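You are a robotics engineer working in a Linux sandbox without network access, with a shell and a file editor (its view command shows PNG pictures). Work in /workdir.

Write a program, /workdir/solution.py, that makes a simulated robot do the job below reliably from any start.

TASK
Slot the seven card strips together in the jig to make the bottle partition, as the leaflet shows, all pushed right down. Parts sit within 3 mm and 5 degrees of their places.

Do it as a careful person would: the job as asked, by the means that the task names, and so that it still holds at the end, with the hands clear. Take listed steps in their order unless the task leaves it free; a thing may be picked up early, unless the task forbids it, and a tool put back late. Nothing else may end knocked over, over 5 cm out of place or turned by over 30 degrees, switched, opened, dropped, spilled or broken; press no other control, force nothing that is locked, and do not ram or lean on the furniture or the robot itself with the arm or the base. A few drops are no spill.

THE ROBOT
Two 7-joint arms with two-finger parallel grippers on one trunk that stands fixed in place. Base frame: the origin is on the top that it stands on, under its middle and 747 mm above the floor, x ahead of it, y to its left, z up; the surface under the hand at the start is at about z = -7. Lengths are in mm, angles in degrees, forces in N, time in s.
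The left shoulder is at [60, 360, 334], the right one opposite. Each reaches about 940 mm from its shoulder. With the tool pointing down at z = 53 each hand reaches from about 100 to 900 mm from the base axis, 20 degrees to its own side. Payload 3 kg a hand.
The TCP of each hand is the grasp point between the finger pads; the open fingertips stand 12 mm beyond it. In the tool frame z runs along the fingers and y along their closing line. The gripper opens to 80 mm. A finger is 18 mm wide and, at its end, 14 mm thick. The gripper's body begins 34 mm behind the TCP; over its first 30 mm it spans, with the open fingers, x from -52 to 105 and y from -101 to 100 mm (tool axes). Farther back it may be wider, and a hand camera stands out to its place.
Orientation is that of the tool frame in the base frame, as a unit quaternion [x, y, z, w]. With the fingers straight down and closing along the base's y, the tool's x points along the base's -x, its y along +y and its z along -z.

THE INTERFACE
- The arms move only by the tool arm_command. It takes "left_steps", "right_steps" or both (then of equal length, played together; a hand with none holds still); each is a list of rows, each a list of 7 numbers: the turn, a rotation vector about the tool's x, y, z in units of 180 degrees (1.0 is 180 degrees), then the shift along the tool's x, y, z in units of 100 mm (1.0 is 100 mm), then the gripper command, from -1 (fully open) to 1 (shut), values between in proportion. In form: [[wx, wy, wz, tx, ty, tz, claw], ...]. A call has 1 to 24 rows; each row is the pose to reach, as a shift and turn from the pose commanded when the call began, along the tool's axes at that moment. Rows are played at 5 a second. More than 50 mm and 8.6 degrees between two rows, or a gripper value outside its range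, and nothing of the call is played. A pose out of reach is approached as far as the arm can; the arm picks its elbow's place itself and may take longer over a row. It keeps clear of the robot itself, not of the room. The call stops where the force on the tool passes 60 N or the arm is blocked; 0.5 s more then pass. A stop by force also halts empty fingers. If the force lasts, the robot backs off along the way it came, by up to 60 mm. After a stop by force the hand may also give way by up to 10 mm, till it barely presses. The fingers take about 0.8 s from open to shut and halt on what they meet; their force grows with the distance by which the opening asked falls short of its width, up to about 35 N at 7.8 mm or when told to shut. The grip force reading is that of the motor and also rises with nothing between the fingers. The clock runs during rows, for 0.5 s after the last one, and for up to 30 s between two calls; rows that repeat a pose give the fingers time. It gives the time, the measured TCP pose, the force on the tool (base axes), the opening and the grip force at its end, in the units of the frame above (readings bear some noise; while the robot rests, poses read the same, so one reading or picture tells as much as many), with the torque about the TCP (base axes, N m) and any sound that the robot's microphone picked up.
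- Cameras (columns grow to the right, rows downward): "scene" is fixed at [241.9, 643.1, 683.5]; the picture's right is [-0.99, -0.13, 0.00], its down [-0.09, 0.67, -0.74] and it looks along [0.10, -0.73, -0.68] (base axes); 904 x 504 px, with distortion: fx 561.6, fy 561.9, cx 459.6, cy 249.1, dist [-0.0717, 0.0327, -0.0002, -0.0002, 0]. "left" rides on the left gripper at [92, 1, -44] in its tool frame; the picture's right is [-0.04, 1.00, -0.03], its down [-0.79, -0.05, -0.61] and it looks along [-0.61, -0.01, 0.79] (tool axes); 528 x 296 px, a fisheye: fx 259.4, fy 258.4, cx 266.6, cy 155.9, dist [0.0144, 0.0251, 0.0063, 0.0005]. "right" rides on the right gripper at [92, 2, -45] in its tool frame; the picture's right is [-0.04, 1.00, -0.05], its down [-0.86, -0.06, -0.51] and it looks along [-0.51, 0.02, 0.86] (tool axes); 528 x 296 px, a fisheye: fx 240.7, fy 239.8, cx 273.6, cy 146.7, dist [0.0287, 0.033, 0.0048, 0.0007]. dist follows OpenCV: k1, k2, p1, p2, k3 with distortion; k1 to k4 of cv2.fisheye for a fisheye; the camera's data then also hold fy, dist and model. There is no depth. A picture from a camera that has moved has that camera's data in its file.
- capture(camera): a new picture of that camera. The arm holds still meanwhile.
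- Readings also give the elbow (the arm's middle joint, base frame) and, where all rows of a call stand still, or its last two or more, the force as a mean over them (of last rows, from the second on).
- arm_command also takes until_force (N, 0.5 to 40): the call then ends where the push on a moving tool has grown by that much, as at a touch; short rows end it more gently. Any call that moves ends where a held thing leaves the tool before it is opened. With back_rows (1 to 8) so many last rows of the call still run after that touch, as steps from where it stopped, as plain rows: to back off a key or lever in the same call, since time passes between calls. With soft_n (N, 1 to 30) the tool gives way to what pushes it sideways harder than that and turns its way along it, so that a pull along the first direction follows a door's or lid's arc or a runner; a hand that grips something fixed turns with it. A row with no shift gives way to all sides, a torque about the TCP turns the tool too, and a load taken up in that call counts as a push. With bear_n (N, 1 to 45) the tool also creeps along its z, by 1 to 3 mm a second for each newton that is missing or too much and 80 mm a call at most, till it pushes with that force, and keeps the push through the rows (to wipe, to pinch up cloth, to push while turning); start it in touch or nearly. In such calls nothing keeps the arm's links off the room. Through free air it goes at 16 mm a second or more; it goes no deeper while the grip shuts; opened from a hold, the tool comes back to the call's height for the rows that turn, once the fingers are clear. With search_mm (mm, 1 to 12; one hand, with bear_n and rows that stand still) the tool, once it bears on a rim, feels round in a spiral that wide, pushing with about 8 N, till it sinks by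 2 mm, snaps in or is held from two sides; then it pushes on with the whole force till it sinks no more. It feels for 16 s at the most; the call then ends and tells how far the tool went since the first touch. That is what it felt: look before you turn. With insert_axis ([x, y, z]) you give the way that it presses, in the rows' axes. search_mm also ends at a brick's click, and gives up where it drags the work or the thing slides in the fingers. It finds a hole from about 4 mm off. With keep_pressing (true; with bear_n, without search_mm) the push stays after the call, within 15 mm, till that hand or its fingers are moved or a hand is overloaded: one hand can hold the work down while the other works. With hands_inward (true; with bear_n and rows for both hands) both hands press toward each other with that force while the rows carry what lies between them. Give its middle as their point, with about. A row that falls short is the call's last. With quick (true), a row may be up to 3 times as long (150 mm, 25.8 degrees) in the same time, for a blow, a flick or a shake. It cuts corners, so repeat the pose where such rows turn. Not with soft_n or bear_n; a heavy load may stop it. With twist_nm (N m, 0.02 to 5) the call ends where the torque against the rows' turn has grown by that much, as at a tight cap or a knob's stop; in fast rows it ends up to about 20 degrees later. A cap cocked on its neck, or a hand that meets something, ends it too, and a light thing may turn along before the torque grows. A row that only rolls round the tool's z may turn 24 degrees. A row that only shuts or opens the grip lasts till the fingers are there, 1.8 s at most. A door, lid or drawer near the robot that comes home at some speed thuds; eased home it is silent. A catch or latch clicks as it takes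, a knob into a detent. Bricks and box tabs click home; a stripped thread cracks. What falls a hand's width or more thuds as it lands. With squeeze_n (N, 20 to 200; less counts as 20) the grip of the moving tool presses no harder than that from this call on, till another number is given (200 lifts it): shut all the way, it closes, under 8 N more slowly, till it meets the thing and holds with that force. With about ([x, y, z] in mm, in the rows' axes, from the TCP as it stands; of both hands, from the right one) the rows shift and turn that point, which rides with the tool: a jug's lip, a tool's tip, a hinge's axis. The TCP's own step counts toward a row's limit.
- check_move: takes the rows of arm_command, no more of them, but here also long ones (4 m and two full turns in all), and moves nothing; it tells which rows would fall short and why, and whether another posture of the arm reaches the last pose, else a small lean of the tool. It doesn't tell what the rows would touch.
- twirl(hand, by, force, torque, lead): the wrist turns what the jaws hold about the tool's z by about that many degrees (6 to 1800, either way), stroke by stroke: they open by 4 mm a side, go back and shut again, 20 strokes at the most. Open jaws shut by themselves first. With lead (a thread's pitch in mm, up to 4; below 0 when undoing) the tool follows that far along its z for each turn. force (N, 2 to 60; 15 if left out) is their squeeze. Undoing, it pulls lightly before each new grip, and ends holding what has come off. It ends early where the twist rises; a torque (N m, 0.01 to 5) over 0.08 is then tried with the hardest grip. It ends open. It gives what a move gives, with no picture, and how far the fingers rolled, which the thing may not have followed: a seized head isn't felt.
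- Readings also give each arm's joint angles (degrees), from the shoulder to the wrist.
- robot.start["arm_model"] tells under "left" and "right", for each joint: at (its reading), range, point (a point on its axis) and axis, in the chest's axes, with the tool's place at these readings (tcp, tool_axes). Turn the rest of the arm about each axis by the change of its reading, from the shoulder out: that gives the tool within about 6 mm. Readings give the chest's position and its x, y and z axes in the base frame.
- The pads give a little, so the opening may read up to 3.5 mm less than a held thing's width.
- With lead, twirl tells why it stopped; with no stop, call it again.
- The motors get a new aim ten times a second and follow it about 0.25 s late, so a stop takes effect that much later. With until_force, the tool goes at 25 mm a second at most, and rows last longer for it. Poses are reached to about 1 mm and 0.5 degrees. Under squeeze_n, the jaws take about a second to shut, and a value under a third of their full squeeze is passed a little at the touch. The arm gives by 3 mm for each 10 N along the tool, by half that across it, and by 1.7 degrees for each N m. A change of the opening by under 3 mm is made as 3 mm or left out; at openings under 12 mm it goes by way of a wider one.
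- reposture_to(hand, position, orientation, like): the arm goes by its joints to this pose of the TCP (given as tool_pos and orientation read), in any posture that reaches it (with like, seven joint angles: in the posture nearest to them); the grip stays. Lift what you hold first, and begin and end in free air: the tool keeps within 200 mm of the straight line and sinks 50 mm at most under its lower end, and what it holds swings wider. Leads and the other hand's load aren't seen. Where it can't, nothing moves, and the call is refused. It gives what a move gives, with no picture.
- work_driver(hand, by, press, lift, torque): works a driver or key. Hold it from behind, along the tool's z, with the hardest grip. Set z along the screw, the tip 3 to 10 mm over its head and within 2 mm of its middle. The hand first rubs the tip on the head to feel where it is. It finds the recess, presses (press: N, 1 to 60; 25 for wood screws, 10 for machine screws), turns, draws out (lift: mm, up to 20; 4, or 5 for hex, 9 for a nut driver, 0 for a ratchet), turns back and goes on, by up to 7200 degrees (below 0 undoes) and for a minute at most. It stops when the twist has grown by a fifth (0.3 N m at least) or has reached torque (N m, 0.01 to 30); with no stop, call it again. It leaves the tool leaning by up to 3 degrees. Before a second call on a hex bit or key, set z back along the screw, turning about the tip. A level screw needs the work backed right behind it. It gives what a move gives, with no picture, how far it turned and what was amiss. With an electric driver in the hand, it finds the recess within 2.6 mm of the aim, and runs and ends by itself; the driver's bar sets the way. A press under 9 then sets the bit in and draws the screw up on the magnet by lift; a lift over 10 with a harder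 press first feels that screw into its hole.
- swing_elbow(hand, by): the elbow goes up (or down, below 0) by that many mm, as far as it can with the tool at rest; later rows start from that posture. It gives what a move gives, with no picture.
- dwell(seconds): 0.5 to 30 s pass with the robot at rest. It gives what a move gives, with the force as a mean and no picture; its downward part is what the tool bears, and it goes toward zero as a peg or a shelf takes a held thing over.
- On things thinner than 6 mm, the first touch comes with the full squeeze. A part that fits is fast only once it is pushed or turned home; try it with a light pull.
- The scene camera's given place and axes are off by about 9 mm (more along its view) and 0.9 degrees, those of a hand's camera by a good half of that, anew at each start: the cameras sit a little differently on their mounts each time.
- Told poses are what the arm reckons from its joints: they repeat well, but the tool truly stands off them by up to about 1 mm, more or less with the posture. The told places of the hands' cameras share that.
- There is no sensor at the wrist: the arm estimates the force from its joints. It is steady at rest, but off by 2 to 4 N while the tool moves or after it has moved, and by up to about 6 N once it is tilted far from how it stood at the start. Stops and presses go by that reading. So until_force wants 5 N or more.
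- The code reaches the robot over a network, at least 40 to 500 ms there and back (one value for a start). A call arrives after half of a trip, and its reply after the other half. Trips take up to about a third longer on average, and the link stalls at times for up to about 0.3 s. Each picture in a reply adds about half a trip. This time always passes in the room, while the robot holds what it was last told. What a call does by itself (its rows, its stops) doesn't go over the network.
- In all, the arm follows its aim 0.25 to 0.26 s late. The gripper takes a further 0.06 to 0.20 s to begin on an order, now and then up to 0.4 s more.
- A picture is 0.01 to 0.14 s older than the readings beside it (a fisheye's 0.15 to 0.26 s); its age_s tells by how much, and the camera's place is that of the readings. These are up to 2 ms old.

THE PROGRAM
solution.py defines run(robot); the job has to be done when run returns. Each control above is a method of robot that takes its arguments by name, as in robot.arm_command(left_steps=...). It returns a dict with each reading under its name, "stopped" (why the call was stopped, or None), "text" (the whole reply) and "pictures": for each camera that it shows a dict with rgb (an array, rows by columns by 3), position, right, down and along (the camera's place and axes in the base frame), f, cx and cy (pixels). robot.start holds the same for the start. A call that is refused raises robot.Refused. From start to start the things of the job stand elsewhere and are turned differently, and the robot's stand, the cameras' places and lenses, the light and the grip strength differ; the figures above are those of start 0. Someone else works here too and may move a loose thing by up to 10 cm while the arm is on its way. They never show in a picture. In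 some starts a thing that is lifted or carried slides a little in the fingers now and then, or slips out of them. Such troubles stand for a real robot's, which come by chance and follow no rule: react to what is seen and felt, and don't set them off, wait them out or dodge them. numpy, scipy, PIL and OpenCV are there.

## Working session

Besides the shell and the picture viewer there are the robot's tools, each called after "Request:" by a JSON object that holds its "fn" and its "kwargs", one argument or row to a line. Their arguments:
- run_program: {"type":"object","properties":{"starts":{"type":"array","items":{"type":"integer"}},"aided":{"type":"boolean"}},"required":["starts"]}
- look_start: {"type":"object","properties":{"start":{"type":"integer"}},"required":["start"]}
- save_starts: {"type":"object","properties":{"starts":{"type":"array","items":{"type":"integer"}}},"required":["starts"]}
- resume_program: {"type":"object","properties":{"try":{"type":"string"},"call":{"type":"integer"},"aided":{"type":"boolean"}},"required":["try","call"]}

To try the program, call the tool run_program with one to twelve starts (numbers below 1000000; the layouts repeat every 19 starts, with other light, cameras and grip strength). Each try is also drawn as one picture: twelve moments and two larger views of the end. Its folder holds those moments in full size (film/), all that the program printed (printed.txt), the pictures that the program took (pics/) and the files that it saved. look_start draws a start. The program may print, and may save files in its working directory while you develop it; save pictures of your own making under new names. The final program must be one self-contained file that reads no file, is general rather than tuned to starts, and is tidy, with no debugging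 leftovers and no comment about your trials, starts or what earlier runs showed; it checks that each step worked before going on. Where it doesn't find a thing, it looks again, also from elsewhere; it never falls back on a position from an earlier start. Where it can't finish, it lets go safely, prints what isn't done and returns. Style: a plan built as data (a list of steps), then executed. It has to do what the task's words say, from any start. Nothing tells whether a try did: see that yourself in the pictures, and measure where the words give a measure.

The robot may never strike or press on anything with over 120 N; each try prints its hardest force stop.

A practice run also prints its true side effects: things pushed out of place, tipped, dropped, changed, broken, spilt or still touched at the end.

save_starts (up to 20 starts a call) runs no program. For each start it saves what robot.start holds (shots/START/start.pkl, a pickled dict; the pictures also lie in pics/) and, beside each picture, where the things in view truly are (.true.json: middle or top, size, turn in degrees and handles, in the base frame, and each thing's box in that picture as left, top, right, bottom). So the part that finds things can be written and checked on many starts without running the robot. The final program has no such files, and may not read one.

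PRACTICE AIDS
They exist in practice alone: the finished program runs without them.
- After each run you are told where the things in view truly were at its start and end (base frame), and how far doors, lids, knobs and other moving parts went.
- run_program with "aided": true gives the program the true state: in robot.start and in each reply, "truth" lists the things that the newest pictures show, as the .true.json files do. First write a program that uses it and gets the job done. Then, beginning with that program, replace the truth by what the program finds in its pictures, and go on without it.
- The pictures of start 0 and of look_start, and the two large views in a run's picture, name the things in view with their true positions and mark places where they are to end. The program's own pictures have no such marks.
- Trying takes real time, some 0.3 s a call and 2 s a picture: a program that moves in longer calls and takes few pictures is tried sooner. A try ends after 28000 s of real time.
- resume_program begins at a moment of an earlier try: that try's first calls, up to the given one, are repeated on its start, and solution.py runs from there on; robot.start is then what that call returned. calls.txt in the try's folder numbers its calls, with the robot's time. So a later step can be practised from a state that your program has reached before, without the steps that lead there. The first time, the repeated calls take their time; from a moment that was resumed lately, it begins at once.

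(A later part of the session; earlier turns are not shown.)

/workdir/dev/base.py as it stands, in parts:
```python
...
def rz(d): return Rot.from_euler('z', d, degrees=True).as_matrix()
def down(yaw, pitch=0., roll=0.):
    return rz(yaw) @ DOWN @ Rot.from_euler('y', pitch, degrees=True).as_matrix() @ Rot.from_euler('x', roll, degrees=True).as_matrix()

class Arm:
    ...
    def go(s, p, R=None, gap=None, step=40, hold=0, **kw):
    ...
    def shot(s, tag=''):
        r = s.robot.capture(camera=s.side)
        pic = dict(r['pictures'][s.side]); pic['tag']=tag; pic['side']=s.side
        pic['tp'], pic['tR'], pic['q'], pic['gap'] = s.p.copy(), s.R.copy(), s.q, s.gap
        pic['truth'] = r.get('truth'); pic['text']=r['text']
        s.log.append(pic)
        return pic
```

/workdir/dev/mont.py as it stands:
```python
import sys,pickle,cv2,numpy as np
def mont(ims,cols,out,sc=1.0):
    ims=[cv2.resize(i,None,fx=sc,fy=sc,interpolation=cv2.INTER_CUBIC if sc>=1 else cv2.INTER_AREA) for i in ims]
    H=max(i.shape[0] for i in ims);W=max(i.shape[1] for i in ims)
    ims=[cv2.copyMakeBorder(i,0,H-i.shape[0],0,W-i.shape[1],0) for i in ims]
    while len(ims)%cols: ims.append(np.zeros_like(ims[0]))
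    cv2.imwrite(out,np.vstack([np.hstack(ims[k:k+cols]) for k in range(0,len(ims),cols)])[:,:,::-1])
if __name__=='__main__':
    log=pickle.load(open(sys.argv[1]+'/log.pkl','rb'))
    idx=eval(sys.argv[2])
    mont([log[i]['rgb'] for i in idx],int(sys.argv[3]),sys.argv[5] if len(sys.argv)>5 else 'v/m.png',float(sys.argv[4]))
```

```bash
cd /workdir; R=$(ls -d runs/* | tail -1); echo $R; sed -e 's/ None \[\]//' -e 's/  */ /g' $R/printed.txt | awk 'NR<=34 || (NR>70 && NR<100) || (NR>115 && NR<145)' | sed -e '/^left/s/ q \[[^]]*\]//' | cut -c1-220
```

```text
runs/004_start0
right t 2.2 cmd [ 400. -400. 350.] err [-0.9 0. -0.3] [ 0.23 -0. 0.11] F [ 0.3 1. -1.3] gap 80.0 q [8.2, -39.5, -13.3, 151.5, -8.9, 67.5, 1.2]
left t 4.3 cmd [351. 197. 140.] err [-0.7 0.5 -0.4] [-0.13 -0.1 -0.01] F [-0.4 0.2 1.1] gap 15.6
left t 5.5 cmd [351. 197. 80.] err [0.2 0.2 0.1] [-0.13 -0.1 0.11] F [-0.2 0.7 0.5] gap 15.6
left t 6.3 cmd [351.3 197. 80. ] err [-0.2 0.2 0.1] [-0.24 -0.09 0.11] F [-0.1 0.8 0.5] gap 15.6
left t 7.1 cmd [351.6 197. 80. ] err [-0.4 0.2 0.1] [-0.24 -0.09 0.11] F [-0.1 0.7 0.5] gap 15.6
left t 7.9 cmd [351.9 197. 80. ] err [0.4 0.5 0.1] [-0.13 -0.1 0.11] F [-0.8 0.2 0.7] gap 15.6
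left t 8.7 cmd [351.6 197. 80. ] err [0.7 0.5 0.2] [-0.13 -0.1 0.11] F [-0.8 0.2 0.8] gap 15.6
left t 9.5 cmd [351.3 197. 80. ] err [-0.3 0.4 0.2] [-0.24 -0.09 0.11] F [-0.5 0.8 0. ] gap 15.6
left t 10.3 cmd [351.3 197. 80. ] err [-0.3 0.5 0.1] [-0.24 -0.09 0.11] F [-0.5 0.9 0. ] gap 15.6
left t 11.1 cmd [351.3 197. 80. ] err [-0.3 0.5 0.1] [-0.24 -0.09 0.11] F [-0.5 0.8 0. ] gap 15.6
left t 11.9 cmd [352.3 197. 80. ] err [-0.1 -0.5 -0.1] [-0.11 0.01 0.11] F [-0.1 0.7 0.5] gap 15.6
left t 12.7 cmd [353.3 197. 80. ] err [ 0.1 -0.2 -0.2] [-0.13 -0.1 0.11] F [-1. 1.4 -0.1] gap 15.6
left t 13.7 cmd [351. 197. 80.] err [ 0.4 -0.7 -0.1] [-0.24 -0.09 0.11] F [-0.5 1. 1.7] gap 15.6
left t 15.0 cmd [351. 197. 52.] err [ 0. -0.3 0.3] [-0.24 -0.09 0.11] F [0.6 0.2 0.3] gap 15.6
left t 16.4 cmd [351. 197. 52.] err [ 0. -0.3 0.2] [-0.13 -0.1 0.11] F [0.7 0.2 0.3] gap 1.2
34.9
left t 18.2 cmd [351. 197. 135.] err [ 0.4 0. -0.2] [-0.24 -0.09 0.11] F [-0.9 -0.7 -1.1] gap 1.2
 T long strip [ -0. 165.5 107. ] -14.0 0 [84.0, 140.0]
left t 21.3 cmd [347.9 27.2 136. ] err [-0.17 -0.31 -0.5 ] [0.02 0.16 0.03] F [0.9 1.4 0.9] gap 1.2
left t 22.5 cmd [347.9 27.2 86. ] err [-0.17 -0.61 -0.4 ] [-0.07 0.09 0.19] F [1.3 0.6 1.1] gap 1.2
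 T long strip [38.2 -0.2 57. ] -104.0 0 [34.0, 90.0]
left t 25.3 cmd [347.9 27.2 53. ] err [ 0.23 -0.31 3.7 ] [-0.07 0.09 0.19] F [-0.9 -0.3 0.8] gap 1.2 stopped in row 9 (left hand): the force on the tool changed by as much as was asked; the commanded pose now lies on the
time: 25.3
left_tool_pos: [348.1, 26.9, 56.7]
left_orientation: [0.787, 0.617, -0.001, 0.0]
left_wrist_force: [-0.9, -0.3, 0.8]
left_torque: [0.0, -0.05, -0.02]
left_finger_gap: 1.2
left_grip_force: 3
 T long strip [38.2 -0.2 28. ] -104.0 0 [5.0, 61.0]
left t 26.6 cmd [348.1 26.9 56.7] err [-0.1 0.1 -0.7] [ 0.02 0.16 -0. ] F [-0.5 0.3 0.6] gap 14.4
left t 27.7 cmd [347.9 27.2 136. ] err [-0.37 0.19 -0.5 ] [ 0.05 -0.25 -0.22] F [-0.3 0.6 -1. ] gap 14.4
 T long strip [38.2 -0.2 28. ] -104.0 0 [5.0, 61.0]
left t 30.9 cmd [359. 230. 140.] err [0.6 0. 0.4] [-0.14 -0.21 -0.14] F [-1.2 -0.5 -0.7] gap 14.4
 T long strip [-38.2 0.4 58. ] -104.0 0 [35.0, 91.0]
 T long strip [-0.1 0.6 28. ] -104.0 0 [5.0, 61.0]
 T long strip [38.2 -0.2 28. ] -104.0 0 [5.0, 61.0]
left t 60.5 cmd [274.1 45.6 53. ] err [-0.23 -0.09 2.6 ] [ 0. -0. 0.03] F [ 0.3 -0.7 1.4] gap 1.4 stopped in row 9 (left hand): the force on the tool changed by as much as was asked; the commanded pose now lies on the ro
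time: 60.5
left_tool_pos: [273.9, 45.5, 55.6]
left_orientation: [0.788, 0.616, 0.0, 0.0]
left_wrist_force: [0.3, -0.7, 1.4]
left_torque: [0.04, 0.02, 0.13]
left_finger_gap: 1.4
left_grip_force: 35.5
l
 T long strip [-38.2 0.4 28. ] -104.0 0 [5.0, 61.0]
 T long strip [-0.1 0.6 28. ] -104.0 0 [5.0, 61.0]
 T long strip [38.2 -0.2 28. ] -104.0 0 [5.0, 61.0]
left t 61.8 cmd [273.9 45.5 55.6] err [-0.1 0. -0.1] [0. 0. 0.] F [0.6 0. 0.9] gap 14.4
left t 63.0 cmd [274.1 45.6 136. ] err [ 0.17 1.01 -0.3 ] [-0.09 -0.07 0.03] F [-0.5 -1.2 -1.4] gap 14.4
 T long strip [-38.2 0.4 28. ] -104.0 0 [5.0, 61.0]
 T long strip [-0.1 0.6 28. ] -104.0 0 [5.0, 61.0]
 T long strip [38.2 -0.2 28. ] -104.0 0 [5.0, 61.0]
left t 66.5 cmd [400. 400. 350.] err [1.7 0.7 0.1] [ 0.11 -0. -0.11] F [-0.2 0.5 -1.2] gap 14.4
right t 69.0 cmd [ 255.6 -109.4 140. ] err [-1.46 -0.4 0.2 ] [-0.2 0.26 -0.01] F [ 2.3 0.8 -1.1] gap 16.0 q [31.7, -17.2, 25.3, 170.6, 16.9, 26.3, 54.7]
right t 70.2 cmd [ 255.6 -109.4 80. ] err [-1.46 -0.4 -0.3 ] [-0.11 0.01 0.22] F [-0.6 -0.2 -1.7] gap 16.0 q [23.8, -0.4, 28.8, 170.3, 0.9, 10.1, 65.4]
right t 71.4 cmd [ 255.6 -109.4 52. ] err [-1.26 0.4 -0.4 ] [-0.01 -0.11 0.22] F [-1.1 -1.4 -1.2] gap 16.0 q [30.2, 8.2, 14.5, 167.8, -27.1, 4.7, 85.4]
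right t 72.8 cmd [ 255.6 -109.4 52. ] err [-1.36 0.3 -0.4 ] [-0.01 -0.11 0.22] F [-1. -1.3 -1.1] gap 1.2 q [30.2, 8.2, 14.5, 167.8, -27.0, 4.7, 85.3]
34.7
right t 74.6 cmd [ 255.6 -109.4 135. ] err [-1.86 -0.1 -0.1 ] [-0.01 -0.11 0.22] F [ 1. -0.2 -0.4] gap 1.2 q [27.6, -16.4, 30.4, 170.6, 19.7, 24.9, 52.8]
 T long strip [-38.2 0.4 28. ] -104.0 0 [5.0, 61.0]
 T long strip [-0.1 0.6 28. ] -104.0 0 [5.0, 61.0]
 T long strip [38.2 -0.2 28. ] -104.0 0 [5.0, 61.0]
 T short strip [ 0.4 19.3 36. ] -14.0 0 [13.0, 68.0]
right t 86.2 cmd [296.3 59.7 62.6] err [-1.2 -0.4 0.9] [ 0.1 -0.13 0. ] F [ 1.2 0.3 -1. ] gap 14.4 q [30.6, 22.7, 26.2, 139.2, -26.6, 22.5, 93.6]
right t 87.2 cmd [297.2 59.4 136. ] err [-1.26 -0.83 1.1 ] [ 0. -0. -0.25] F [ 0.7 0. -0.9] gap 14.4 q [23.6, 10.6, 35.7, 141.1, -12.1, 30.8, 83.6]
 T long strip [-37. -0.4 28. ] -104.0 3 [5.0, 61.0]
 T long strip [ 0.1 -0.4 28. ] -104.0 0 [5.0, 61.0]
 T long strip [38.2 -0.2 28. ] -104.0 0 [5.0, 61.0]
 T short strip [ 0.4 19.3 35. ] -14.0 0 [12.0, 68.0]
right t 89.6 cmd [ 247.6 -142.4 140. ] err [-0.86 -0.3 0.4 ] [ 0.34 -0.04 -0.36] F [ 0.3 -0.8 -2.8] gap 14.4 q [8.9, -31.0, 55.1, 173.5, 47.7, 35.0, 32.3]
right t 90.8 cmd [ 247.6 -142.4 80. ] err [-0.86 -0.4 0.3 ] [-0.1 0.13 -0.25] F [ 1.6 1.1 -0.9] gap 14.4 q [-8.2, -7.3, 69.4, 173.5, 37.2, 11.5, 38.6]
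right t 93.0 cmd [ 247.6 -142.4 52. ] err [-1.46 0.2 0.3 ] [ 0.01 0.11 -0.25] F [-0.1 -0.8 -0.7] gap 14.4 q [-38.0, -28.5, 110.6, 165.7, 83.0, 26.8, 7.3]
right t 94.4 cmd [ 247.6 -142.4 52. ] err [-1.36 0.2 0.4 ] [ 0.01 0.11 -0.25] F [ 0.1 -0.7 -0.6] gap 1.2 q [-38.0, -28.5, 110.6, 165.7, 83.0, 26.8, 7.3]
35.3
right t 96.2 cmd [ 247.6 -142.4 135. ] err [-1.46 -0.4 0.3 ] [ 0.01 0.11 -0.25] F [ 0.3 -0.5 -0.5] gap 1.2 q [-2.8, -40.5, 70.5, 171.5, 61.9, 44.0, 23.1]
 T long strip [-37. -0.4 28. ] -104.0 3 [5.0, 61.0]
 T long strip [ 0.1 -0.4 28. ] -104.0 0 [5.0, 61.0]
 T long strip [38.2 -0.2 28. ] -104.0 0 [5.0, 61.0]
 T short strip [ 0.4 19.3 35. ] -14.0 0 [12.0, 68.0]
 T short strip [ 0.7 -188.8 107. ] -14.0 0 [84.0, 140.0]
right t 97.9 cmd [288. 22.6 136. ] err [-0.17 -0.66 0.4 ] [-0.33 0.16 -0.25] F [ 1. -0.3 -1. ] gap 1.2 q [-35.1, -35.0, 99.4, 143.9, 54.0, 44.4, 36.0]
right t 98.9 cmd [288. 22.6 118. ] err [-0.87 -0.26 0.7 ] [ 0.01 0.11 -0.36] F [ 0.4 1. -0.8] gap 1.2 q [-38.9, -35.3, 104.3, 143.6, 56.7, 42.2, 34.3]
 T long strip [-37. -0.4 28. ] -104.0 3 [5.0, 61.0]
 T long strip [ 0.1 -0.4 28. ] -104.0 0 [5.0, 61.0]
 T long strip [38.2 -0.2 28. ] -104.0 0 [5.0, 61.0]
 T short strip [ 0.4 19.3 35. ] -14.0 0 [12.0, 68.0]
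 T short strip [ 0.8 -19.8 90. ] -14.0 0 [67.0, 123.0]
right t 100.2 cmd [288. 22.6 106. ] err [-0.77 -0.46 0.7 ] [ 0.01 0.11 -0.36] F [ 0.5 -0.5 -1.3] gap 1.2 q [-41.4, -36.0, 107.5, 143.3, 58.6, 41.1, 33.2]
right t 101.4 cmd [288. 22.6 96. ] err [-0.47 -0.06 1.6 ] [-0.1 0.13 -0.36] F [-0.5 -0.4 2.8] gap 1.2 q [-43.3, -36.7, 109.9, 142.9, 60.1, 40.5, 32.2]
right t 102.6 cmd [288. 22.6 86. ] err [-0.67 0.14 2. ] [-0.01 -0.11 -0.36] F [ 0.1 -0.1 2.8] gap 1.2 q [-45.1, -37.5, 112.3, 142.5, 61.8, 39.6, 31.3]
```

```bash
cd /workdir; R=runs/004_start0; grep -m1 -o "stopped in row.*" $R/printed.txt; grep -E "^right t" $R/printed.txt | sed -e 's/ None \[\]//' -e 's/  */ /g' -e 's/: the force.*//' | awk '($3>75 && $3<86) || ($3>102)' | cut -c7-230; python3 dev/mont.py $R "[0,1,2,3,12,13,14,15,17]" 3 1.2 v/m1.png
```

```text
stopped in row 9 (left hand): the force on the tool changed by as much as was asked; the commanded pose now lies on the row's line, as far along as the tool got []
t 76.4 cmd [297.2 59.4 136. ] err [-1.66 -0.13 -0.3 ] [-0.24 -0.09 0.22] F [ 0.6 0.2 -3. ] gap 1.2 q [23.1, 11.0, 36.2, 140.9, -12.9, 31.1, 83.7]
t 77.4 cmd [297.2 59.4 118. ] err [-1.76 0.17 -0.5 ] [-0. -0. 0.22] F [ 0.3 -0.5 -2.3] gap 1.2 q [24.5, 14.0, 34.2, 140.8, -16.6, 28.5, 86.4]
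t 78.7 cmd [297.2 59.4 106. ] err [-1.76 -0.13 -0.1 ] [-0. -0. 0.22] F [ 0.8 -0.3 -2.2] gap 1.2 q [25.6, 15.9, 32.7, 140.6, -18.9, 27.2, 88.0]
t 79.9 cmd [297.2 59.4 96. ] err [-0.96 -0.13 1.7 ] [-0.04 -0.34 0.22] F [ 1.3 -0.3 1.9] gap 1.2 q [26.7, 17.2, 31.2, 140.4, -21.0, 26.1, 89.6]
t 81.1 cmd [297.2 59.4 86. ] err [-0.76 -0.03 1.7 ] [-0.03 -0.23 0.22] F [-0.7 -1.1 2.7] gap 1.2 q [27.8, 18.8, 29.8, 140.1, -22.8, 25.0, 90.8]
t 82.3 cmd [297.2 59.4 76. ] err [-0.96 -0.23 0.6 ] [-0.01 -0.11 0.22] F [1.1 0. 0. ] gap 1.2 q [29.0, 20.7, 28.2, 139.6, -24.6, 23.9, 92.1]
t 83.5 cmd [297.2 59.4 66. ] err [-0.96 -0.03 2.2 ] [ 0.09 -0.24 0.22] F [ 2.4 -1.4 4.4] gap 1.2 q [30.1, 22.0, 26.8, 139.3, -26.2, 22.9, 93.3]
t 84.8 cmd [297.2 59.4 56. ] err [-0.86 0.27 6.6 ] [-0.11 0.01 0.22] F [ 1.5 0.1 -1.8] gap 1.2 q [30.5, 22.9, 26.2, 139.0, -26.6, 22.6, 93.6] stopped in row 3 (right hand)
t 102.6 cmd [288. 22.6 86. ] err [-0.67 0.14 2. ] [-0.01 -0.11 -0.36] F [ 0.1 -0.1 2.8] gap 1.2 q [-45.1, -37.5, 112.3, 142.5, 61.8, 39.6, 31.3]
t 103.8 cmd [288. 22.6 76. ] err [-0.47 0.34 1.2 ] [ 0. 0. -0.25] F [1. 0.9 3. ] gap 1.2 q [-47.3, -38.4, 114.8, 141.9, 63.7, 39.0, 30.0]
t 105.0 cmd [288. 22.6 66. ] err [-0.57 0.24 2.1 ] [ 0. 0. -0.25] F [-0.4 1.3 2.5] gap 1.2 q [-48.8, -39.3, 116.9, 141.5, 65.5, 38.4, 29.0]
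t 106.3 cmd [288. 22.6 56. ] err [-0.57 0.14 6.7 ] [-0.09 0.24 -0.25] F [-0.2 0.1 -1. ] gap 1.2 q [-49.8, -39.8, 118.1, 141.1, 66.4, 38.3, 28.3] stopped in row 3 (right hand)
t 107.7 cmd [287.4 22.7 62.7] err [0. 0. 0.] [-0.01 -0.11 0. ] F [ 0.1 0.7 -1.3] gap 14.4 q [-49.8, -39.9, 118.1, 141.1, 66.4, 38.2, 28.3]
t 108.7 cmd [288. 22.6 136. ] err [-0.97 -0.96 0.2 ] [0.36 0.07 0.11] F [ 0.4 -0.3 -1.2] gap 14.4 q [-35.0, -33.9, 99.5, 144.3, 53.7, 43.2, 35.7]
t 111.0 cmd [ 258. -179. 140.] err [-0.1 -0.6 -0.3] [ 0.34 -0.04 0.11] F [-0.2 -0.1 -1.1] gap 14.4 q [-9.7, -55.8, 75.0, 173.7, 71.3, 57.6, 11.2]
t 112.2 cmd [ 258. -179. 80.] err [-0.1 -0.7 -0.6] [ 0.21 -0.14 0.22] F [-0.8 -0.4 -0.9] gap 14.4 q [-23.5, -46.6, 94.7, 170.8, 86.3, 46.5, 2.7]
t 113.4 cmd [ 258. -179. 52.] err [-0.3 -0.5 -0.2] [ 0.21 -0.14 0.22] F [ 1.3 1.4 -1.6] gap 14.4 q [-32.0, -46.2, 105.1, 168.3, 94.1, 44.2, -2.2]
t 114.8 cmd [ 258. -179. 52.] err [-0.2 -0.5 -0.2] [ 0.21 -0.14 0.22] F [ 1.3 1.4 -1.5] gap 1.2 q [-32.0, -46.2, 105.1, 168.3, 94.0, 44.2, -2.2]
t 116.6 cmd [ 258. -179. 135.] err [ 0.1 -0.9 -0.4] [ 0.21 -0.14 0.22] F [ 0.7 0.8 -1.6] gap 1.2 q [-10.1, -54.1, 75.9, 173.7, 72.0, 55.7, 10.9]
t 118.7 cmd [324.8 91.7 136. ] err [-0.99 -0.51 0.1 ] [-0.01 -0.11 0.22] F [ 0. -0.5 -1.3] gap 1.2 q [-46.0, -51.2, 103.9, 127.9, 63.4, 57.7, 32.7]
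t 119.7 cmd [324.8 91.7 118. ] err [-1.09 -0.11 0.5 ] [ 0.34 -0.04 0.22] F [ 1.1 0.3 -1.7] gap 1.2 q [-48.1, -50.6, 107.4, 127.9, 64.4, 54.9, 32.1]
t 121.2 cmd [324.8 91.7 106. ] err [-0.59 -0.51 0.2 ] [ 0.34 -0.04 0.22] F [ 0.1 -0.1 -1.2] gap 1.2 q [-49.4, -51.4, 109.3, 127.7, 65.7, 54.0, 31.5]
t 122.5 cmd [324.8 91.7 96. ] err [-0.29 -0.51 7. ] [ 0.23 -0.03 0.22] F [ 0.1 -0.9 -0.7] gap 1.2 q [-49.8, -51.6, 109.8, 127.5, 66.0, 53.8, 31.3] stopped in row 3 (right hand)
t 123.9 cmd [324.5 91.2 103. ] err [0. 0. 0.] [0. 0. 0.] F [ 0.7 -0.4 -0.3] gap 14.4 q [-49.8, -51.6, 109.8, 127.5, 66.0, 53.8, 31.3]
t 124.7 cmd [324.8 91.7 136. ] err [-0.59 0.29 0.9 ] [-0.26 -0.2 -0.25] F [ 0.2 0. -1.7] gap 14.4 q [-46.6, -49.7, 104.7, 127.8, 61.6, 56.6, 34.1]
t 127.8 cmd [ 231.6 -207.4 140. ] err [ 9.54 34.2 -0.1 ] [ 0.09 -0.24 -0.25] F [ 1. 1. -0.4] gap 14.4 q [-9.5, -81.4, 84.0, 173.9, 83.2, 81.9, 10.9]
t 129.0 cmd [ 231.6 -207.4 80. ] err [10.24 33.8 0. ] [-0.01 -0.11 -0.25] F [ 0.2 0.6 -0.2] gap 14.4 q [-13.6, -78.6, 100.0, 172.3, 98.3, 77.2, 8.3]
t 130.2 cmd [ 231.6 -207.4 52. ] err [ 9.84 34.2 0.3 ] [-0.01 -0.11 -0.25] F [ 0.3 0.1 -0.4] gap 14.4 q [-16.3, -77.8, 107.0, 170.7, 104.8, 75.2, 7.1]
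t 131.6 cmd [ 231.6 -207.4 52. ] err [ 9.94 34.1 -0.1 ] [-0.01 -0.11 -0.25] F [ 0.5 0. -0.4] gap 0.0 q [-16.3, -77.8, 107.1, 170.7, 104.9, 75.1, 7.1]
t 133.4 cmd [ 231.6 -207.4 135. ] err [10.24 34. 0.6 ] [-0.03 -0.23 -0.25] F [-0.5 0.8 -2.5] gap 0.0 q [-10.1, -82.4, 85.6, 173.7, 84.7, 82.8, 10.4]
t 134.8 cmd [278.8 -14.3 136. ] err [-12.87 -59.49 0. ] [-0.13 -0.1 -0.25] F [ 0.4 -0.1 -1. ] gap 0.0 q [-21.1, -79.5, 88.1, 157.2, 84.0, 81.0, 16.2]
t 135.8 cmd [278.8 -14.3 118. ] err [-12.87 -59.89 -0.1 ] [-0.01 -0.11 -0.25] F [ 0.3 0.2 -0.6] gap 0.0 q [-21.8, -75.2, 91.5, 157.3, 85.5, 75.7, 15.9]
t 137.3 cmd [278.8 -14.3 106. ] err [-12.47 -59.69 -0.3 ] [-0.01 -0.11 -0.25] F [ 0.5 -0.1 -0.7] gap 0.0 q [-22.8, -71.1, 93.9, 157.1, 85.9, 71.1, 15.6]
t 138.5 cmd [278.8 -14.3 96. ] err [-12.67 -59.69 0. ] [-0.01 -0.11 -0.25] F [ 1.4 -0.7 -0.8] gap 0.0 q [-23.6, -71.0, 95.8, 156.8, 87.5, 70.2, 15.2]
t 139.7 cmd [278.8 -14.3 86. ] err [-12.67 -59.89 -0.6 ] [-0.01 -0.11 -0.25] F [ 0.6 -0.9 -0.1] gap 0.0 q [-24.5, -70.8, 97.9, 156.5, 89.3, 69.2, 14.7]
t 141.2 cmd [278.8 -14.3 76. ] err [-12.67 -60.29 -0.7 ] [-0.01 -0.11 -0.25] F [ 0.2 -0.5 -0.4] gap 0.0 q [-26.7, -64.1, 100.4, 156.2, 88.1, 62.2, 14.2]
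t 142.8 cmd [278.8 -14.3 66. ] err [-12.87 -60.39 -0.5 ] [-0.01 -0.11 -0.25] F [ 0.8 -0.5 -1.1] gap 0.0 q [-30.2, -55.5, 103.6, 155.8, 86.0, 53.3, 13.8]
t 143.9 cmd [278.8 -14.3 56. ] err [-12.97 -60.09 -0.6 ] [ 0. 0. -0.25] F [0.3 0.2 0.3] gap 0.0 q [-33.8, -50.3, 107.3, 155.2, 85.3, 47.4, 13.3]
t 144.7 cmd [278.8 -14.3 53. ] err [-12.67 -60.29 -0.2 ] [-0.01 -0.11 -0.25] F [0.7 0.9 0.8] gap 0.0 q [-35.1, -48.7, 108.5, 155.1, 85.0, 45.6, 13.1]
t 146.1 cmd [278.8 -14.3 53. ] err [-12.77 -60.29 -0.3 ] [-0.01 -0.11 -0.25] F [0.8 0.9 0.8] gap 14.0 q [-35.1, -48.7, 108.5, 155.1, 85.0, 45.6, 13.1]
t 147.3 cmd [278.8 -14.3 136. ] err [-12.77 -60.29 -0.9 ] [-0.01 -0.11 -0.25] F [-0.2 1.5 -2. ] gap 14.0 q [-18.8, -48.2, 85.8, 158.9, 68.6, 52.9, 22.1]
```

View /workdir/v/m1.png

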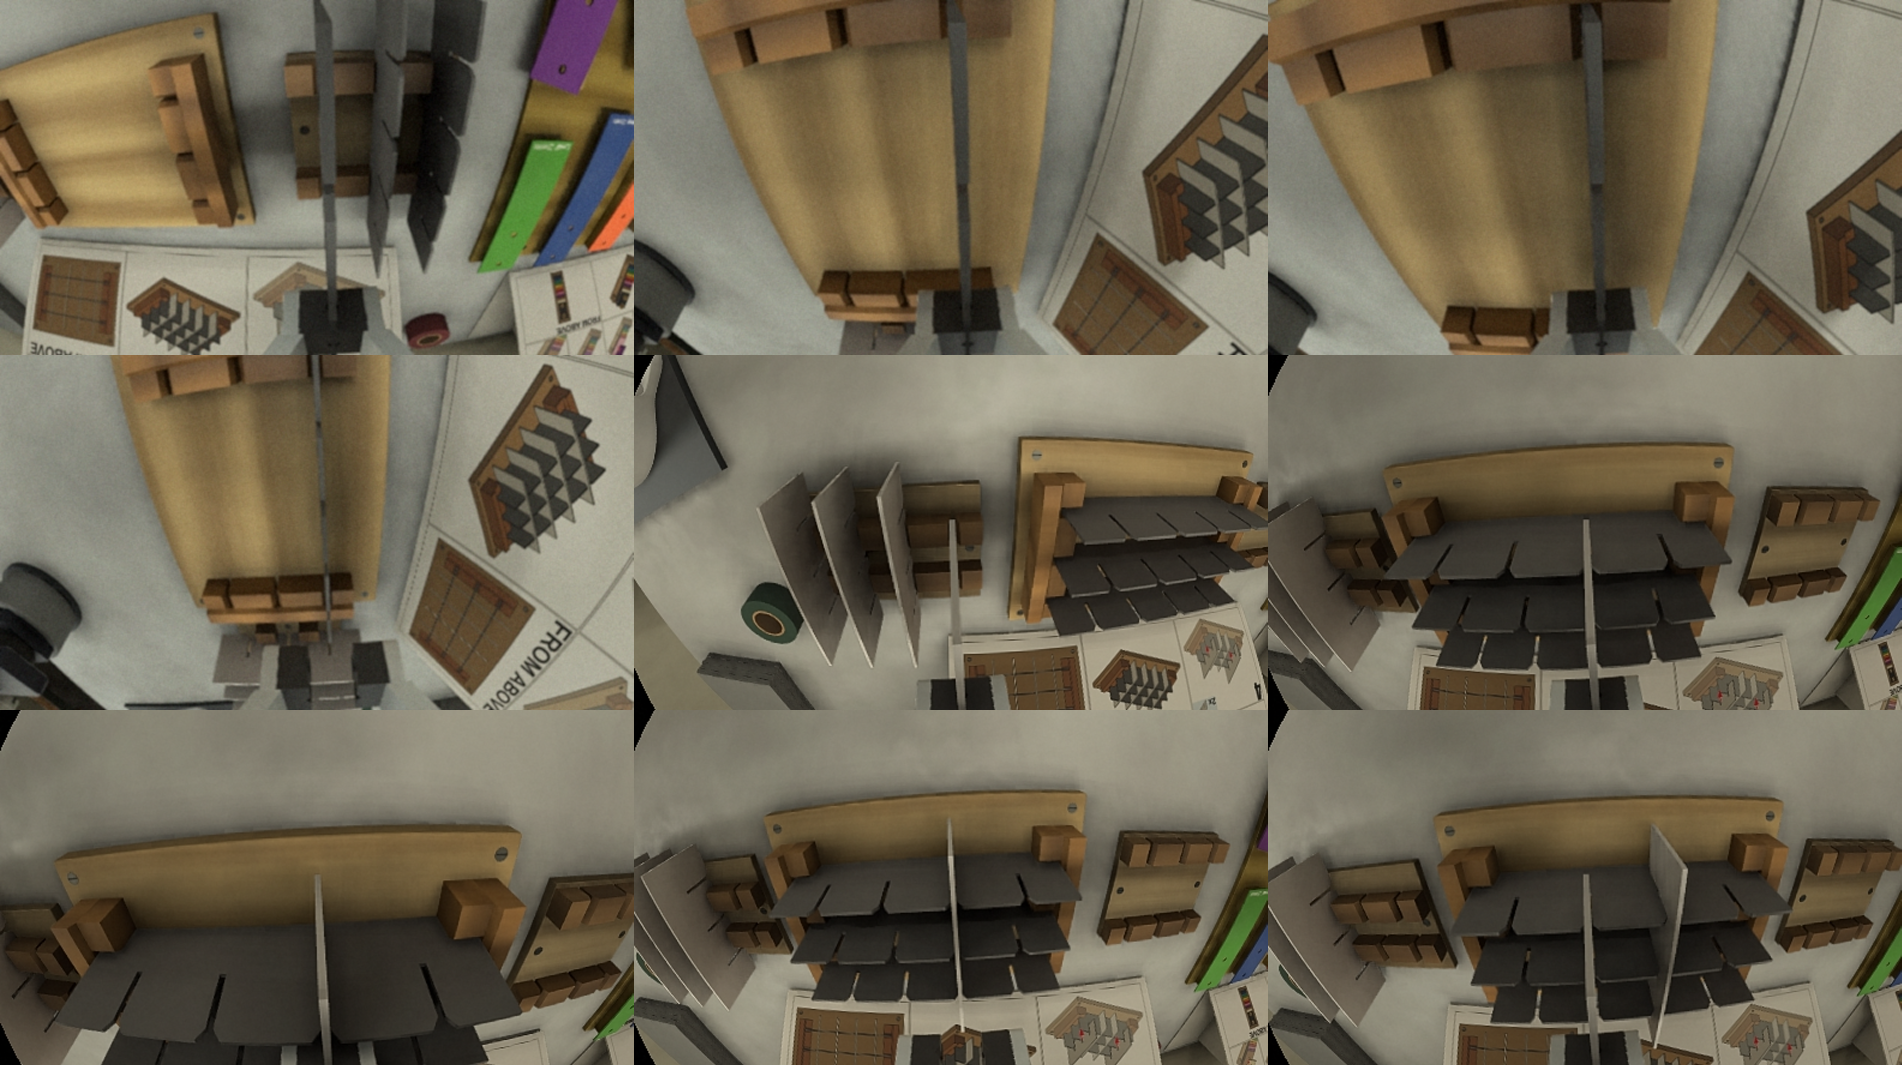

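```bash
cd /workdir; grep -E " (77\.[4-9]|84\.[89]|124\.[789]) s" runs/004_start0/calls.txt; cat > dev/e4.py <<'EOF'
def run(robot):
    log=[]
    L=Arm(robot,'left',log); A=Arm(robot,'right',log)
    J=np.array([311.,36.4,5]); yaw=-14
    M=rz(yaw); up=np.array([0,0,1.])
    def tr(a):
        p=a.shot()
        print('   T',[(t['name'][0],(M.T@(t['centre']-J)).round(1).tolist(),t['tilt'],t['foot_top_z']) for t in p['truth'] if 'strip' in t['name']])
    A.go([400,-400,350],down(0))
    for y,z0 in ((19,8),(-19,8),(57,48)):
        T=J+M@[0,y,56+12]
        L.go(T+70*up,down(yaw-90),gap=0)
        L.go(T+(z0+4)*up,hold=1)
        for z in list(range(z0,8,-4))+list(range(8,-12,-2)):
            if L.go(T+z*up,step=4)['stopped']: break
        L.go(T+70*up);tr(L)
    pickle.dump(log,open('log.pkl','wb'))
    print(' '*3000)
EOF
cat dev/base.py dev/e4.py > solution.py
```

```text
62 77.4 s arm_command
63 77.5 s capture
69 84.8 s arm_command
70 84.9 s capture
106 124.7 s arm_command
107 124.7 s capture
```

Request:
{"fn": "resume_program", "kwargs": {
  "try": "004_start0",
  "call": 106,
  "aided": true
}}

```text
start 0: the program ran to its end; ended at 174 s after 53 calls; force stops 0; side effects: none; picture: runs/005_start0/film.png
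truly, at the start (base frame, mm): long strip middle [367.0, 263.0, 29.0], turned -14.0 degrees; long strip middle [359.0, 230.0, 29.0], turned -14.0 degrees; long strip middle [351.0, 197.0, 29.0], turned -14.0 degrees; short strip middle [274.0, -114.0, 29.0], turned -14.0 degrees; short strip middle [266.0, -147.0, 29.0], turned -14.0 degrees; short strip middle [258.0, -179.0, 29.0], turned -14.0 degrees; short strip middle [250.0, -212.0, 29.0], turned -14.0 degrees; leaflet middle [516.0, 14.0, 118.0], turned -107.0 degrees; spine cloth roll middle [293.0, -301.0, 6.0], turned -115.0 degrees; green swatch middle [473.0, 347.0, 12.0], turned -104.0 degrees; spine cloth roll middle [673.0, 253.0, 6.0], turned -106.0 degrees; blue swatch middle [481.0, 424.0, 12.0], turned -104.0 degrees; cut board pile middle [454.0, -457.0, 10.0], turned -16.0 degrees; purple swatch middle [300.0, 384.0, 12.0], turned -115.0 degrees; orange swatch middle [516.0, 502.0, 12.0], turned -106.0 degrees
truly, at the end (base frame, mm): long strip middle [275.0, 45.0, 33.0], turned -104.0 degrees; long strip middle [311.0, 36.0, 33.0], turned -104.0 degrees; long strip middle [348.0, 27.0, 33.0], turned -104.0 degrees; short strip middle [316.0, 55.0, 34.0], turned -14.0 degrees; short strip middle [307.0, 18.0, 34.0], turned -14.0 degrees; short strip middle [325.0, 91.0, 34.0], turned -14.0 degrees; short strip middle [250.0, -212.0, 29.0], turned -14.0 degrees; leaflet middle [516.0, 14.0, 118.0], turned -107.0 degrees; purple swatch middle [300.0, 384.0, 12.0], turned -115.0 degrees; green swatch middle [473.0, 347.0, 12.0], turned -104.0 degrees; cut board pile middle [454.0, -457.0, 10.0], turned -16.0 degrees; spine cloth roll middle [293.0, -301.0, 6.0], turned -115.0 degrees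; blue swatch middle [481.0, 424.0, 12.0], turned -104.0 degrees; spine cloth roll middle [673.0, 253.0, 6.0], turned -106.0 degrees
```

```bash
cd /workdir; R=$(ls -d runs/* | tail -1); echo $R; sed -e 's/ None \[\]//' -e 's/  */ /g' -e 's/ q \[[^]]*\]//' -e 's/\] \[[^]]*\] F/] F/' $R/printed.txt | cut -c1-320
```

```text
runs/005_start0
right t 128.1 cmd [ 400. -400. 350.] err [ 0.8 -0.8 -1.6] F [ 1.3 1. -0.6] gap 14.4
left t 131.4 cmd [315.6 54.8 143. ] err [-0.1 -0.54 -0.1 ] F [-1.5 -0.2 0.4] gap 0.0
left t 132.6 cmd [315.6 54.8 85. ] err [-0.7 -0.54 -0.1 ] F [0.2 0.2 0.7] gap 0.0
left t 133.4 cmd [315.6 54.8 81. ] err [ 0.2 -0.44 -0.1 ] F [ 0.6 -0.5 2.9] gap 0.0
left t 134.2 cmd [315.6 54.8 79. ] err [ 0.8 -0.84 0.7 ] F [ 1.3 -0.6 3.9] gap 0.0
left t 135.0 cmd [315.6 54.8 77. ] err [ 0.6 -0.74 1.8 ] F [ 0.6 -0.3 5.1] gap 0.0
left t 135.8 cmd [315.6 54.8 75. ] err [ 0.7 -0.54 2.8 ] F [ 2. -1.2 6.2] gap 0.0
left t 136.6 cmd [315.6 54.8 73. ] err [ 0.8 -1.14 2.9 ] F [ 2.2 -1.7 6.7] gap 0.0
left t 137.4 cmd [315.6 54.8 71. ] err [ 0.8 -1.24 2.9 ] F [ 1.5 -0.6 7.6] gap 0.0
left t 138.2 cmd [315.6 54.8 69. ] err [ 0.8 -1.24 4.8 ] F [-0.2 1.4 14.1] gap 0.0
left t 138.9 cmd [315.6 54.8 67. ] err [ 0.7 -1.34 6.7 ] F [-0.5 1.9 16.8] gap 0.0
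left t 139.7 cmd [315.6 54.8 65. ] err [ 0.7 -1.44 8.6 ] F [-1.9 3.6 22.9] gap 0.0
left t 140.5 cmd [315.6 54.8 63. ] err [ 0.7 -1.44 10.5 ] F [-6.4 4.6 30.1] gap 0.0
left t 141.7 cmd [315.6 54.8 143. ] err [-0.1 -0.24 0.8 ] F [-0.8 -1.3 -1.9] gap 0.0
 T [('l', [-37.0, -0.4, 28.0], 3, [5.0, 61.0]), ('l', [0.1, -0.4, 28.0], 0, [5.0, 61.0]), ('l', [38.2, -0.2, 28.0], 1, [5.0, 61.0]), ('s', [0.4, 19.3, 29.0], 1, [6.0, 62.0]), ('s', [0.6, -18.8, 34.0], 0, [11.0, 67.0]), ('s', [-0.8, 57.1, 73.0], 1, [50.0, 107.0]), ('s', [0.9, -255.8, 24.0], 0, [1.0, 57.0])]
left t 142.7 cmd [306.4 18. 143. ] err [-0.9 -0.06 0. ] F [-0.2 0.3 -0.7] gap 0.0
left t 143.9 cmd [306.4 18. 85. ] err [-0.1 -0.46 0.3 ] F [-0.3 -0.8 1.6] gap 0.0
left t 144.7 cmd [306.4 18. 81. ] err [-0. -0.16 0.7 ] F [-1.7 -0.8 1.9] gap 0.0
left t 145.5 cmd [306.4 18. 79. ] err [-0.2 -0.16 0.6 ] F [-0.5 0.4 3. ] gap 0.0
left t 146.2 cmd [306.4 18. 77. ] err [ 0.3 -0.66 1.8 ] F [-0.6 0.7 7.7] gap 0.0
left t 147.1 cmd [306.4 18. 75. ] err [ 0.1 -0.36 1.8 ] F [ 0. -0.8 6.1] gap 0.0
left t 147.8 cmd [306.4 18. 73. ] err [ 0.4 -0.56 2. ] F [-0.9 0.9 5.2] gap 0.0
left t 148.6 cmd [306.4 18. 71. ] err [ 0.1 -0.46 2.8 ] F [-1.4 0.7 7.9] gap 0.0
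left t 149.4 cmd [306.4 18. 69. ] err [-0. -0.76 4.7 ] F [-2.4 3. 11.9] gap 0.0
left t 150.2 cmd [306.4 18. 67. ] err [-0. -0.76 6.5 ] F [-3.1 2.9 17.1] gap 0.0
left t 151.0 cmd [306.4 18. 65. ] err [-0. -0.86 8.4 ] F [-4.7 4.5 23.2] gap 0.0
left t 151.8 cmd [306.4 18. 63. ] err [-0. -1.06 10.3 ] F [-6.1 5.9 29.1] gap 0.0
left t 153.0 cmd [306.4 18. 143. ] err [-0.1 -0.26 -0. ] F [ 0.6 0.2 -1.9] gap 0.0
 T [('l', [-37.0, -0.4, 28.0], 3, [5.0, 61.0]), ('l', [0.1, -0.4, 28.0], 0, [5.0, 61.0]), ('l', [38.2, -0.2, 28.0], 1, [5.0, 61.0]), ('s', [0.4, 19.3, 29.0], 1, [6.0, 62.0]), ('s', [0.6, -18.8, 29.0], 1, [6.0, 62.0]), ('s', [-0.6, 56.1, 73.0], 1, [49.0, 107.0]), ('s', [0.9, -255.8, 24.0], 0, [1.0, 57.0])]
left t 154.1 cmd [324.8 91.7 143. ] err [ 0.21 -0.01 -0.2 ] F [ 0.3 -0.9 -0.5] gap 0.0
left t 155.1 cmd [324.8 91.7 125. ] err [-0.39 -0.41 0.2 ] F [-0.1 -0.6 0.3] gap 0.0
left t 155.9 cmd [324.8 91.7 121. ] err [ 0.01 -0.61 0.7 ] F [-0.5 -1.2 0.2] gap 0.0
left t 156.9 cmd [324.8 91.7 117. ] err [-0.19 -0.71 1.1 ] F [-1.4 -0.9 3.5] gap 0.0
left t 157.9 cmd [324.8 91.7 113. ] err [ 0.51 -0.71 3.3 ] F [-0.2 -2.2 9.1] gap 0.0
left t 158.9 cmd [324.8 91.7 109. ] err [ 0.71 -0.51 2.4 ] F [-1.1 -1. 7.6] gap 0.0
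left t 159.9 cmd [324.8 91.7 105. ] err [ 0.51 -0.71 3. ] F [0.3 1.6 9.1] gap 0.0
left t 160.9 cmd [324.8 91.7 101. ] err [ 0.51 -1.01 2.7 ] F [-0.8 -0.1 8.6] gap 0.0
left t 161.9 cmd [324.8 91.7 97. ] err [ 0.21 -0.31 3.3 ] F [0.2 0.6 8.3] gap 0.0
left t 162.9 cmd [324.8 91.7 93. ] err [ 0.51 -0.61 3.8 ] F [ 1.1 0.1 10.2] gap 0.0
left t 163.9 cmd [324.8 91.7 89. ] err [ 2.81 -1.61 5.2 ] F [ 5.6 -1. 14.1] gap 0.0
left t 164.9 cmd [324.8 91.7 85. ] err [ 4.21 -2.61 7.9 ] F [ 6.7 -0.6 19.6] gap 0.0
left t 165.9 cmd [324.8 91.7 81. ] err [ 5.81 -3.11 10.5 ] F [10. 0.1 25.9] gap 0.0
left t 166.7 cmd [324.8 91.7 79. ] err [ 6.61 -3.21 11.5 ] F [ 8.2 -0.7 29.4] gap 0.0
left t 167.5 cmd [324.8 91.7 77. ] err [ 6.81 -3.31 13.2 ] F [ 7.8 1.4 35.3] gap 0.0
left t 168.3 cmd [324.8 91.7 75. ] err [ 1.91 -1.41 3.7 ] F [ 3.2 0.5 11.9] gap 0.0
left t 169.1 cmd [324.8 91.7 73. ] err [ 2.01 -1.41 4.1 ] F [ 3.3 0.1 12.4] gap 0.0
left t 169.9 cmd [324.8 91.7 71. ] err [ 1.51 -1.01 4.5 ] F [ 3.2 -0.3 12.9] gap 0.0
left t 170.7 cmd [324.8 91.7 69. ] err [ 1.71 -1.31 4.8 ] F [ 1.1 0.1 13.8] gap 0.0
left t 171.4 cmd [324.8 91.7 67. ] err [ 1.61 -1.41 6.7 ] F [-0.5 1.3 19.4] gap 0.0
left t 172.2 cmd [324.8 91.7 65. ] err [ 1.61 -1.61 8.6 ] F [-2.1 3.1 26.3] gap 0.0
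left t 173.1 cmd [324.8 91.7 63. ] err [ 1.51 -1.61 10.5 ] F [-3.5 1.8 32.4] gap 0.0
left t 174.2 cmd [324.8 91.7 143. ] err [ 0.11 -0.21 0.2 ] F [-0.4 0.1 -0.9] gap 0.0
 T [('l', [-37.0, -0.4, 28.0], 3, [5.0, 61.0]), ('l', [0.1, -0.4, 28.0], 0, [5.0, 61.0]), ('l', [38.2, -0.2, 28.0], 0, [5.0, 61.0]), ('s', [0.4, 19.3, 29.0], 1, [6.0, 62.0]), ('s', [0.6, -18.8, 29.0], 0, [6.0, 62.0]), ('s', [0.4, 56.4, 29.0], 1, [6.0, 62.0]), ('s', [0.9, -255.8, 24.0], 0, [1.0, 57.0])]
 
```

```bash
cd /workdir; cat > dev/e5.py <<'EOF'
def run(robot):
    log=[]
    L=Arm(robot,'left',log); A=Arm(robot,'right',log)
    J=np.array([311.,36.4,5]); yaw=-14
    M=rz(yaw); up=np.array([0,0,1.])
    def tr(a):
        p=a.shot()
        print('   T',[(t['name'][0],(M.T@(t['centre']-J)).round(1).tolist(),t['tilt'],t['foot_top_z'],t['size']) for t in p['truth'] if 'strip' in t['name'] and t['centre'][1]>-60])
    T=A.cp-62*up
    tr(A)
    for z in list(range(58,-12,-3)):
        if A.go(T+z*up,step=2)['stopped']: break
        print(A.r['right_torque'])
        if z%2==0: tr(A)
    A.go(T+0*up)
    A.go(A.cp,gap=14,hold=1)
    A.go(T+50*up);tr(A)
    A.go(J+M@[0,20,95],down(yaw+90),gap=80,hold=2);tr(A)
    A.go(J+M@[-38,20,85],down(yaw+90,-20),hold=2);tr(A)
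    A.go(J+M@[-38,80,85],down(yaw+90),hold=2);tr(A)
    pickle.dump(log,open('log.pkl','wb'))
    print(' '*3000)
EOF
cat dev/base.py dev/e5.py > solution.py
```

```text
(no output)
```

Request:
{"fn": "resume_program", "kwargs": {
  "try": "004_start0",
  "call": 62,
  "aided": true
}}

```text
start 0: the program ran to its end; ended at 113 s after 47 calls; force stops 0; side effects: the hand isn't clear of part long; picture: runs/006_start0/film.png
truly, at the start (base frame, mm): long strip middle [367.0, 263.0, 29.0], turned -14.0 degrees; long strip middle [359.0, 230.0, 29.0], turned -14.0 degrees; long strip middle [351.0, 197.0, 29.0], turned -14.0 degrees; short strip middle [274.0, -114.0, 29.0], turned -14.0 degrees; short strip middle [266.0, -147.0, 29.0], turned -14.0 degrees; short strip middle [258.0, -179.0, 29.0], turned -14.0 degrees; short strip middle [250.0, -212.0, 29.0], turned -14.0 degrees; leaflet middle [516.0, 14.0, 118.0], turned -107.0 degrees; spine cloth roll middle [293.0, -301.0, 6.0], turned -115.0 degrees; green swatch middle [473.0, 347.0, 12.0], turned -104.0 degrees; spine cloth roll middle [673.0, 253.0, 6.0], turned -106.0 degrees; blue swatch middle [481.0, 424.0, 12.0], turned -104.0 degrees; cut board pile middle [454.0, -457.0, 10.0], turned -16.0 degrees; purple swatch middle [300.0, 384.0, 12.0], turned -115.0 degrees; orange swatch middle [516.0, 502.0, 12.0], turned -106.0 degrees
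truly, at the end (base frame, mm): long strip middle [275.0, 45.0, 33.0], turned -104.0 degrees; long strip middle [311.0, 36.0, 33.0], turned -104.0 degrees; long strip middle [348.0, 27.0, 33.0], turned -104.0 degrees; short strip middle [316.0, 54.0, 33.0], turned -14.0 degrees; short strip middle [266.0, -147.0, 29.0], turned -14.0 degrees; short strip middle [258.0, -179.0, 29.0], turned -14.0 degrees; short strip middle [250.0, -212.0, 29.0], turned -14.0 degrees; leaflet middle [516.0, 14.0, 118.0], turned -107.0 degrees; purple swatch middle [300.0, 384.0, 12.0], turned -115.0 degrees; green swatch middle [473.0, 347.0, 12.0], turned -104.0 degrees; cream swatch middle [310.0, 460.0, 12.0], turned -81.0 degrees; blue swatch middle [481.0, 424.0, 12.0], turned -104.0 degrees; red swatch middle [360.0, 532.0, 12.0], turned -104.0 degrees; orange swatch middle [516.0, 502.0, 12.0], turned -106.0 degrees; spine cloth roll middle [673.0, 253.0, 6.0], turned -106.0 degrees; binding nut middle [297.0, 602.0, -2.0], turned 88.0 degrees
```

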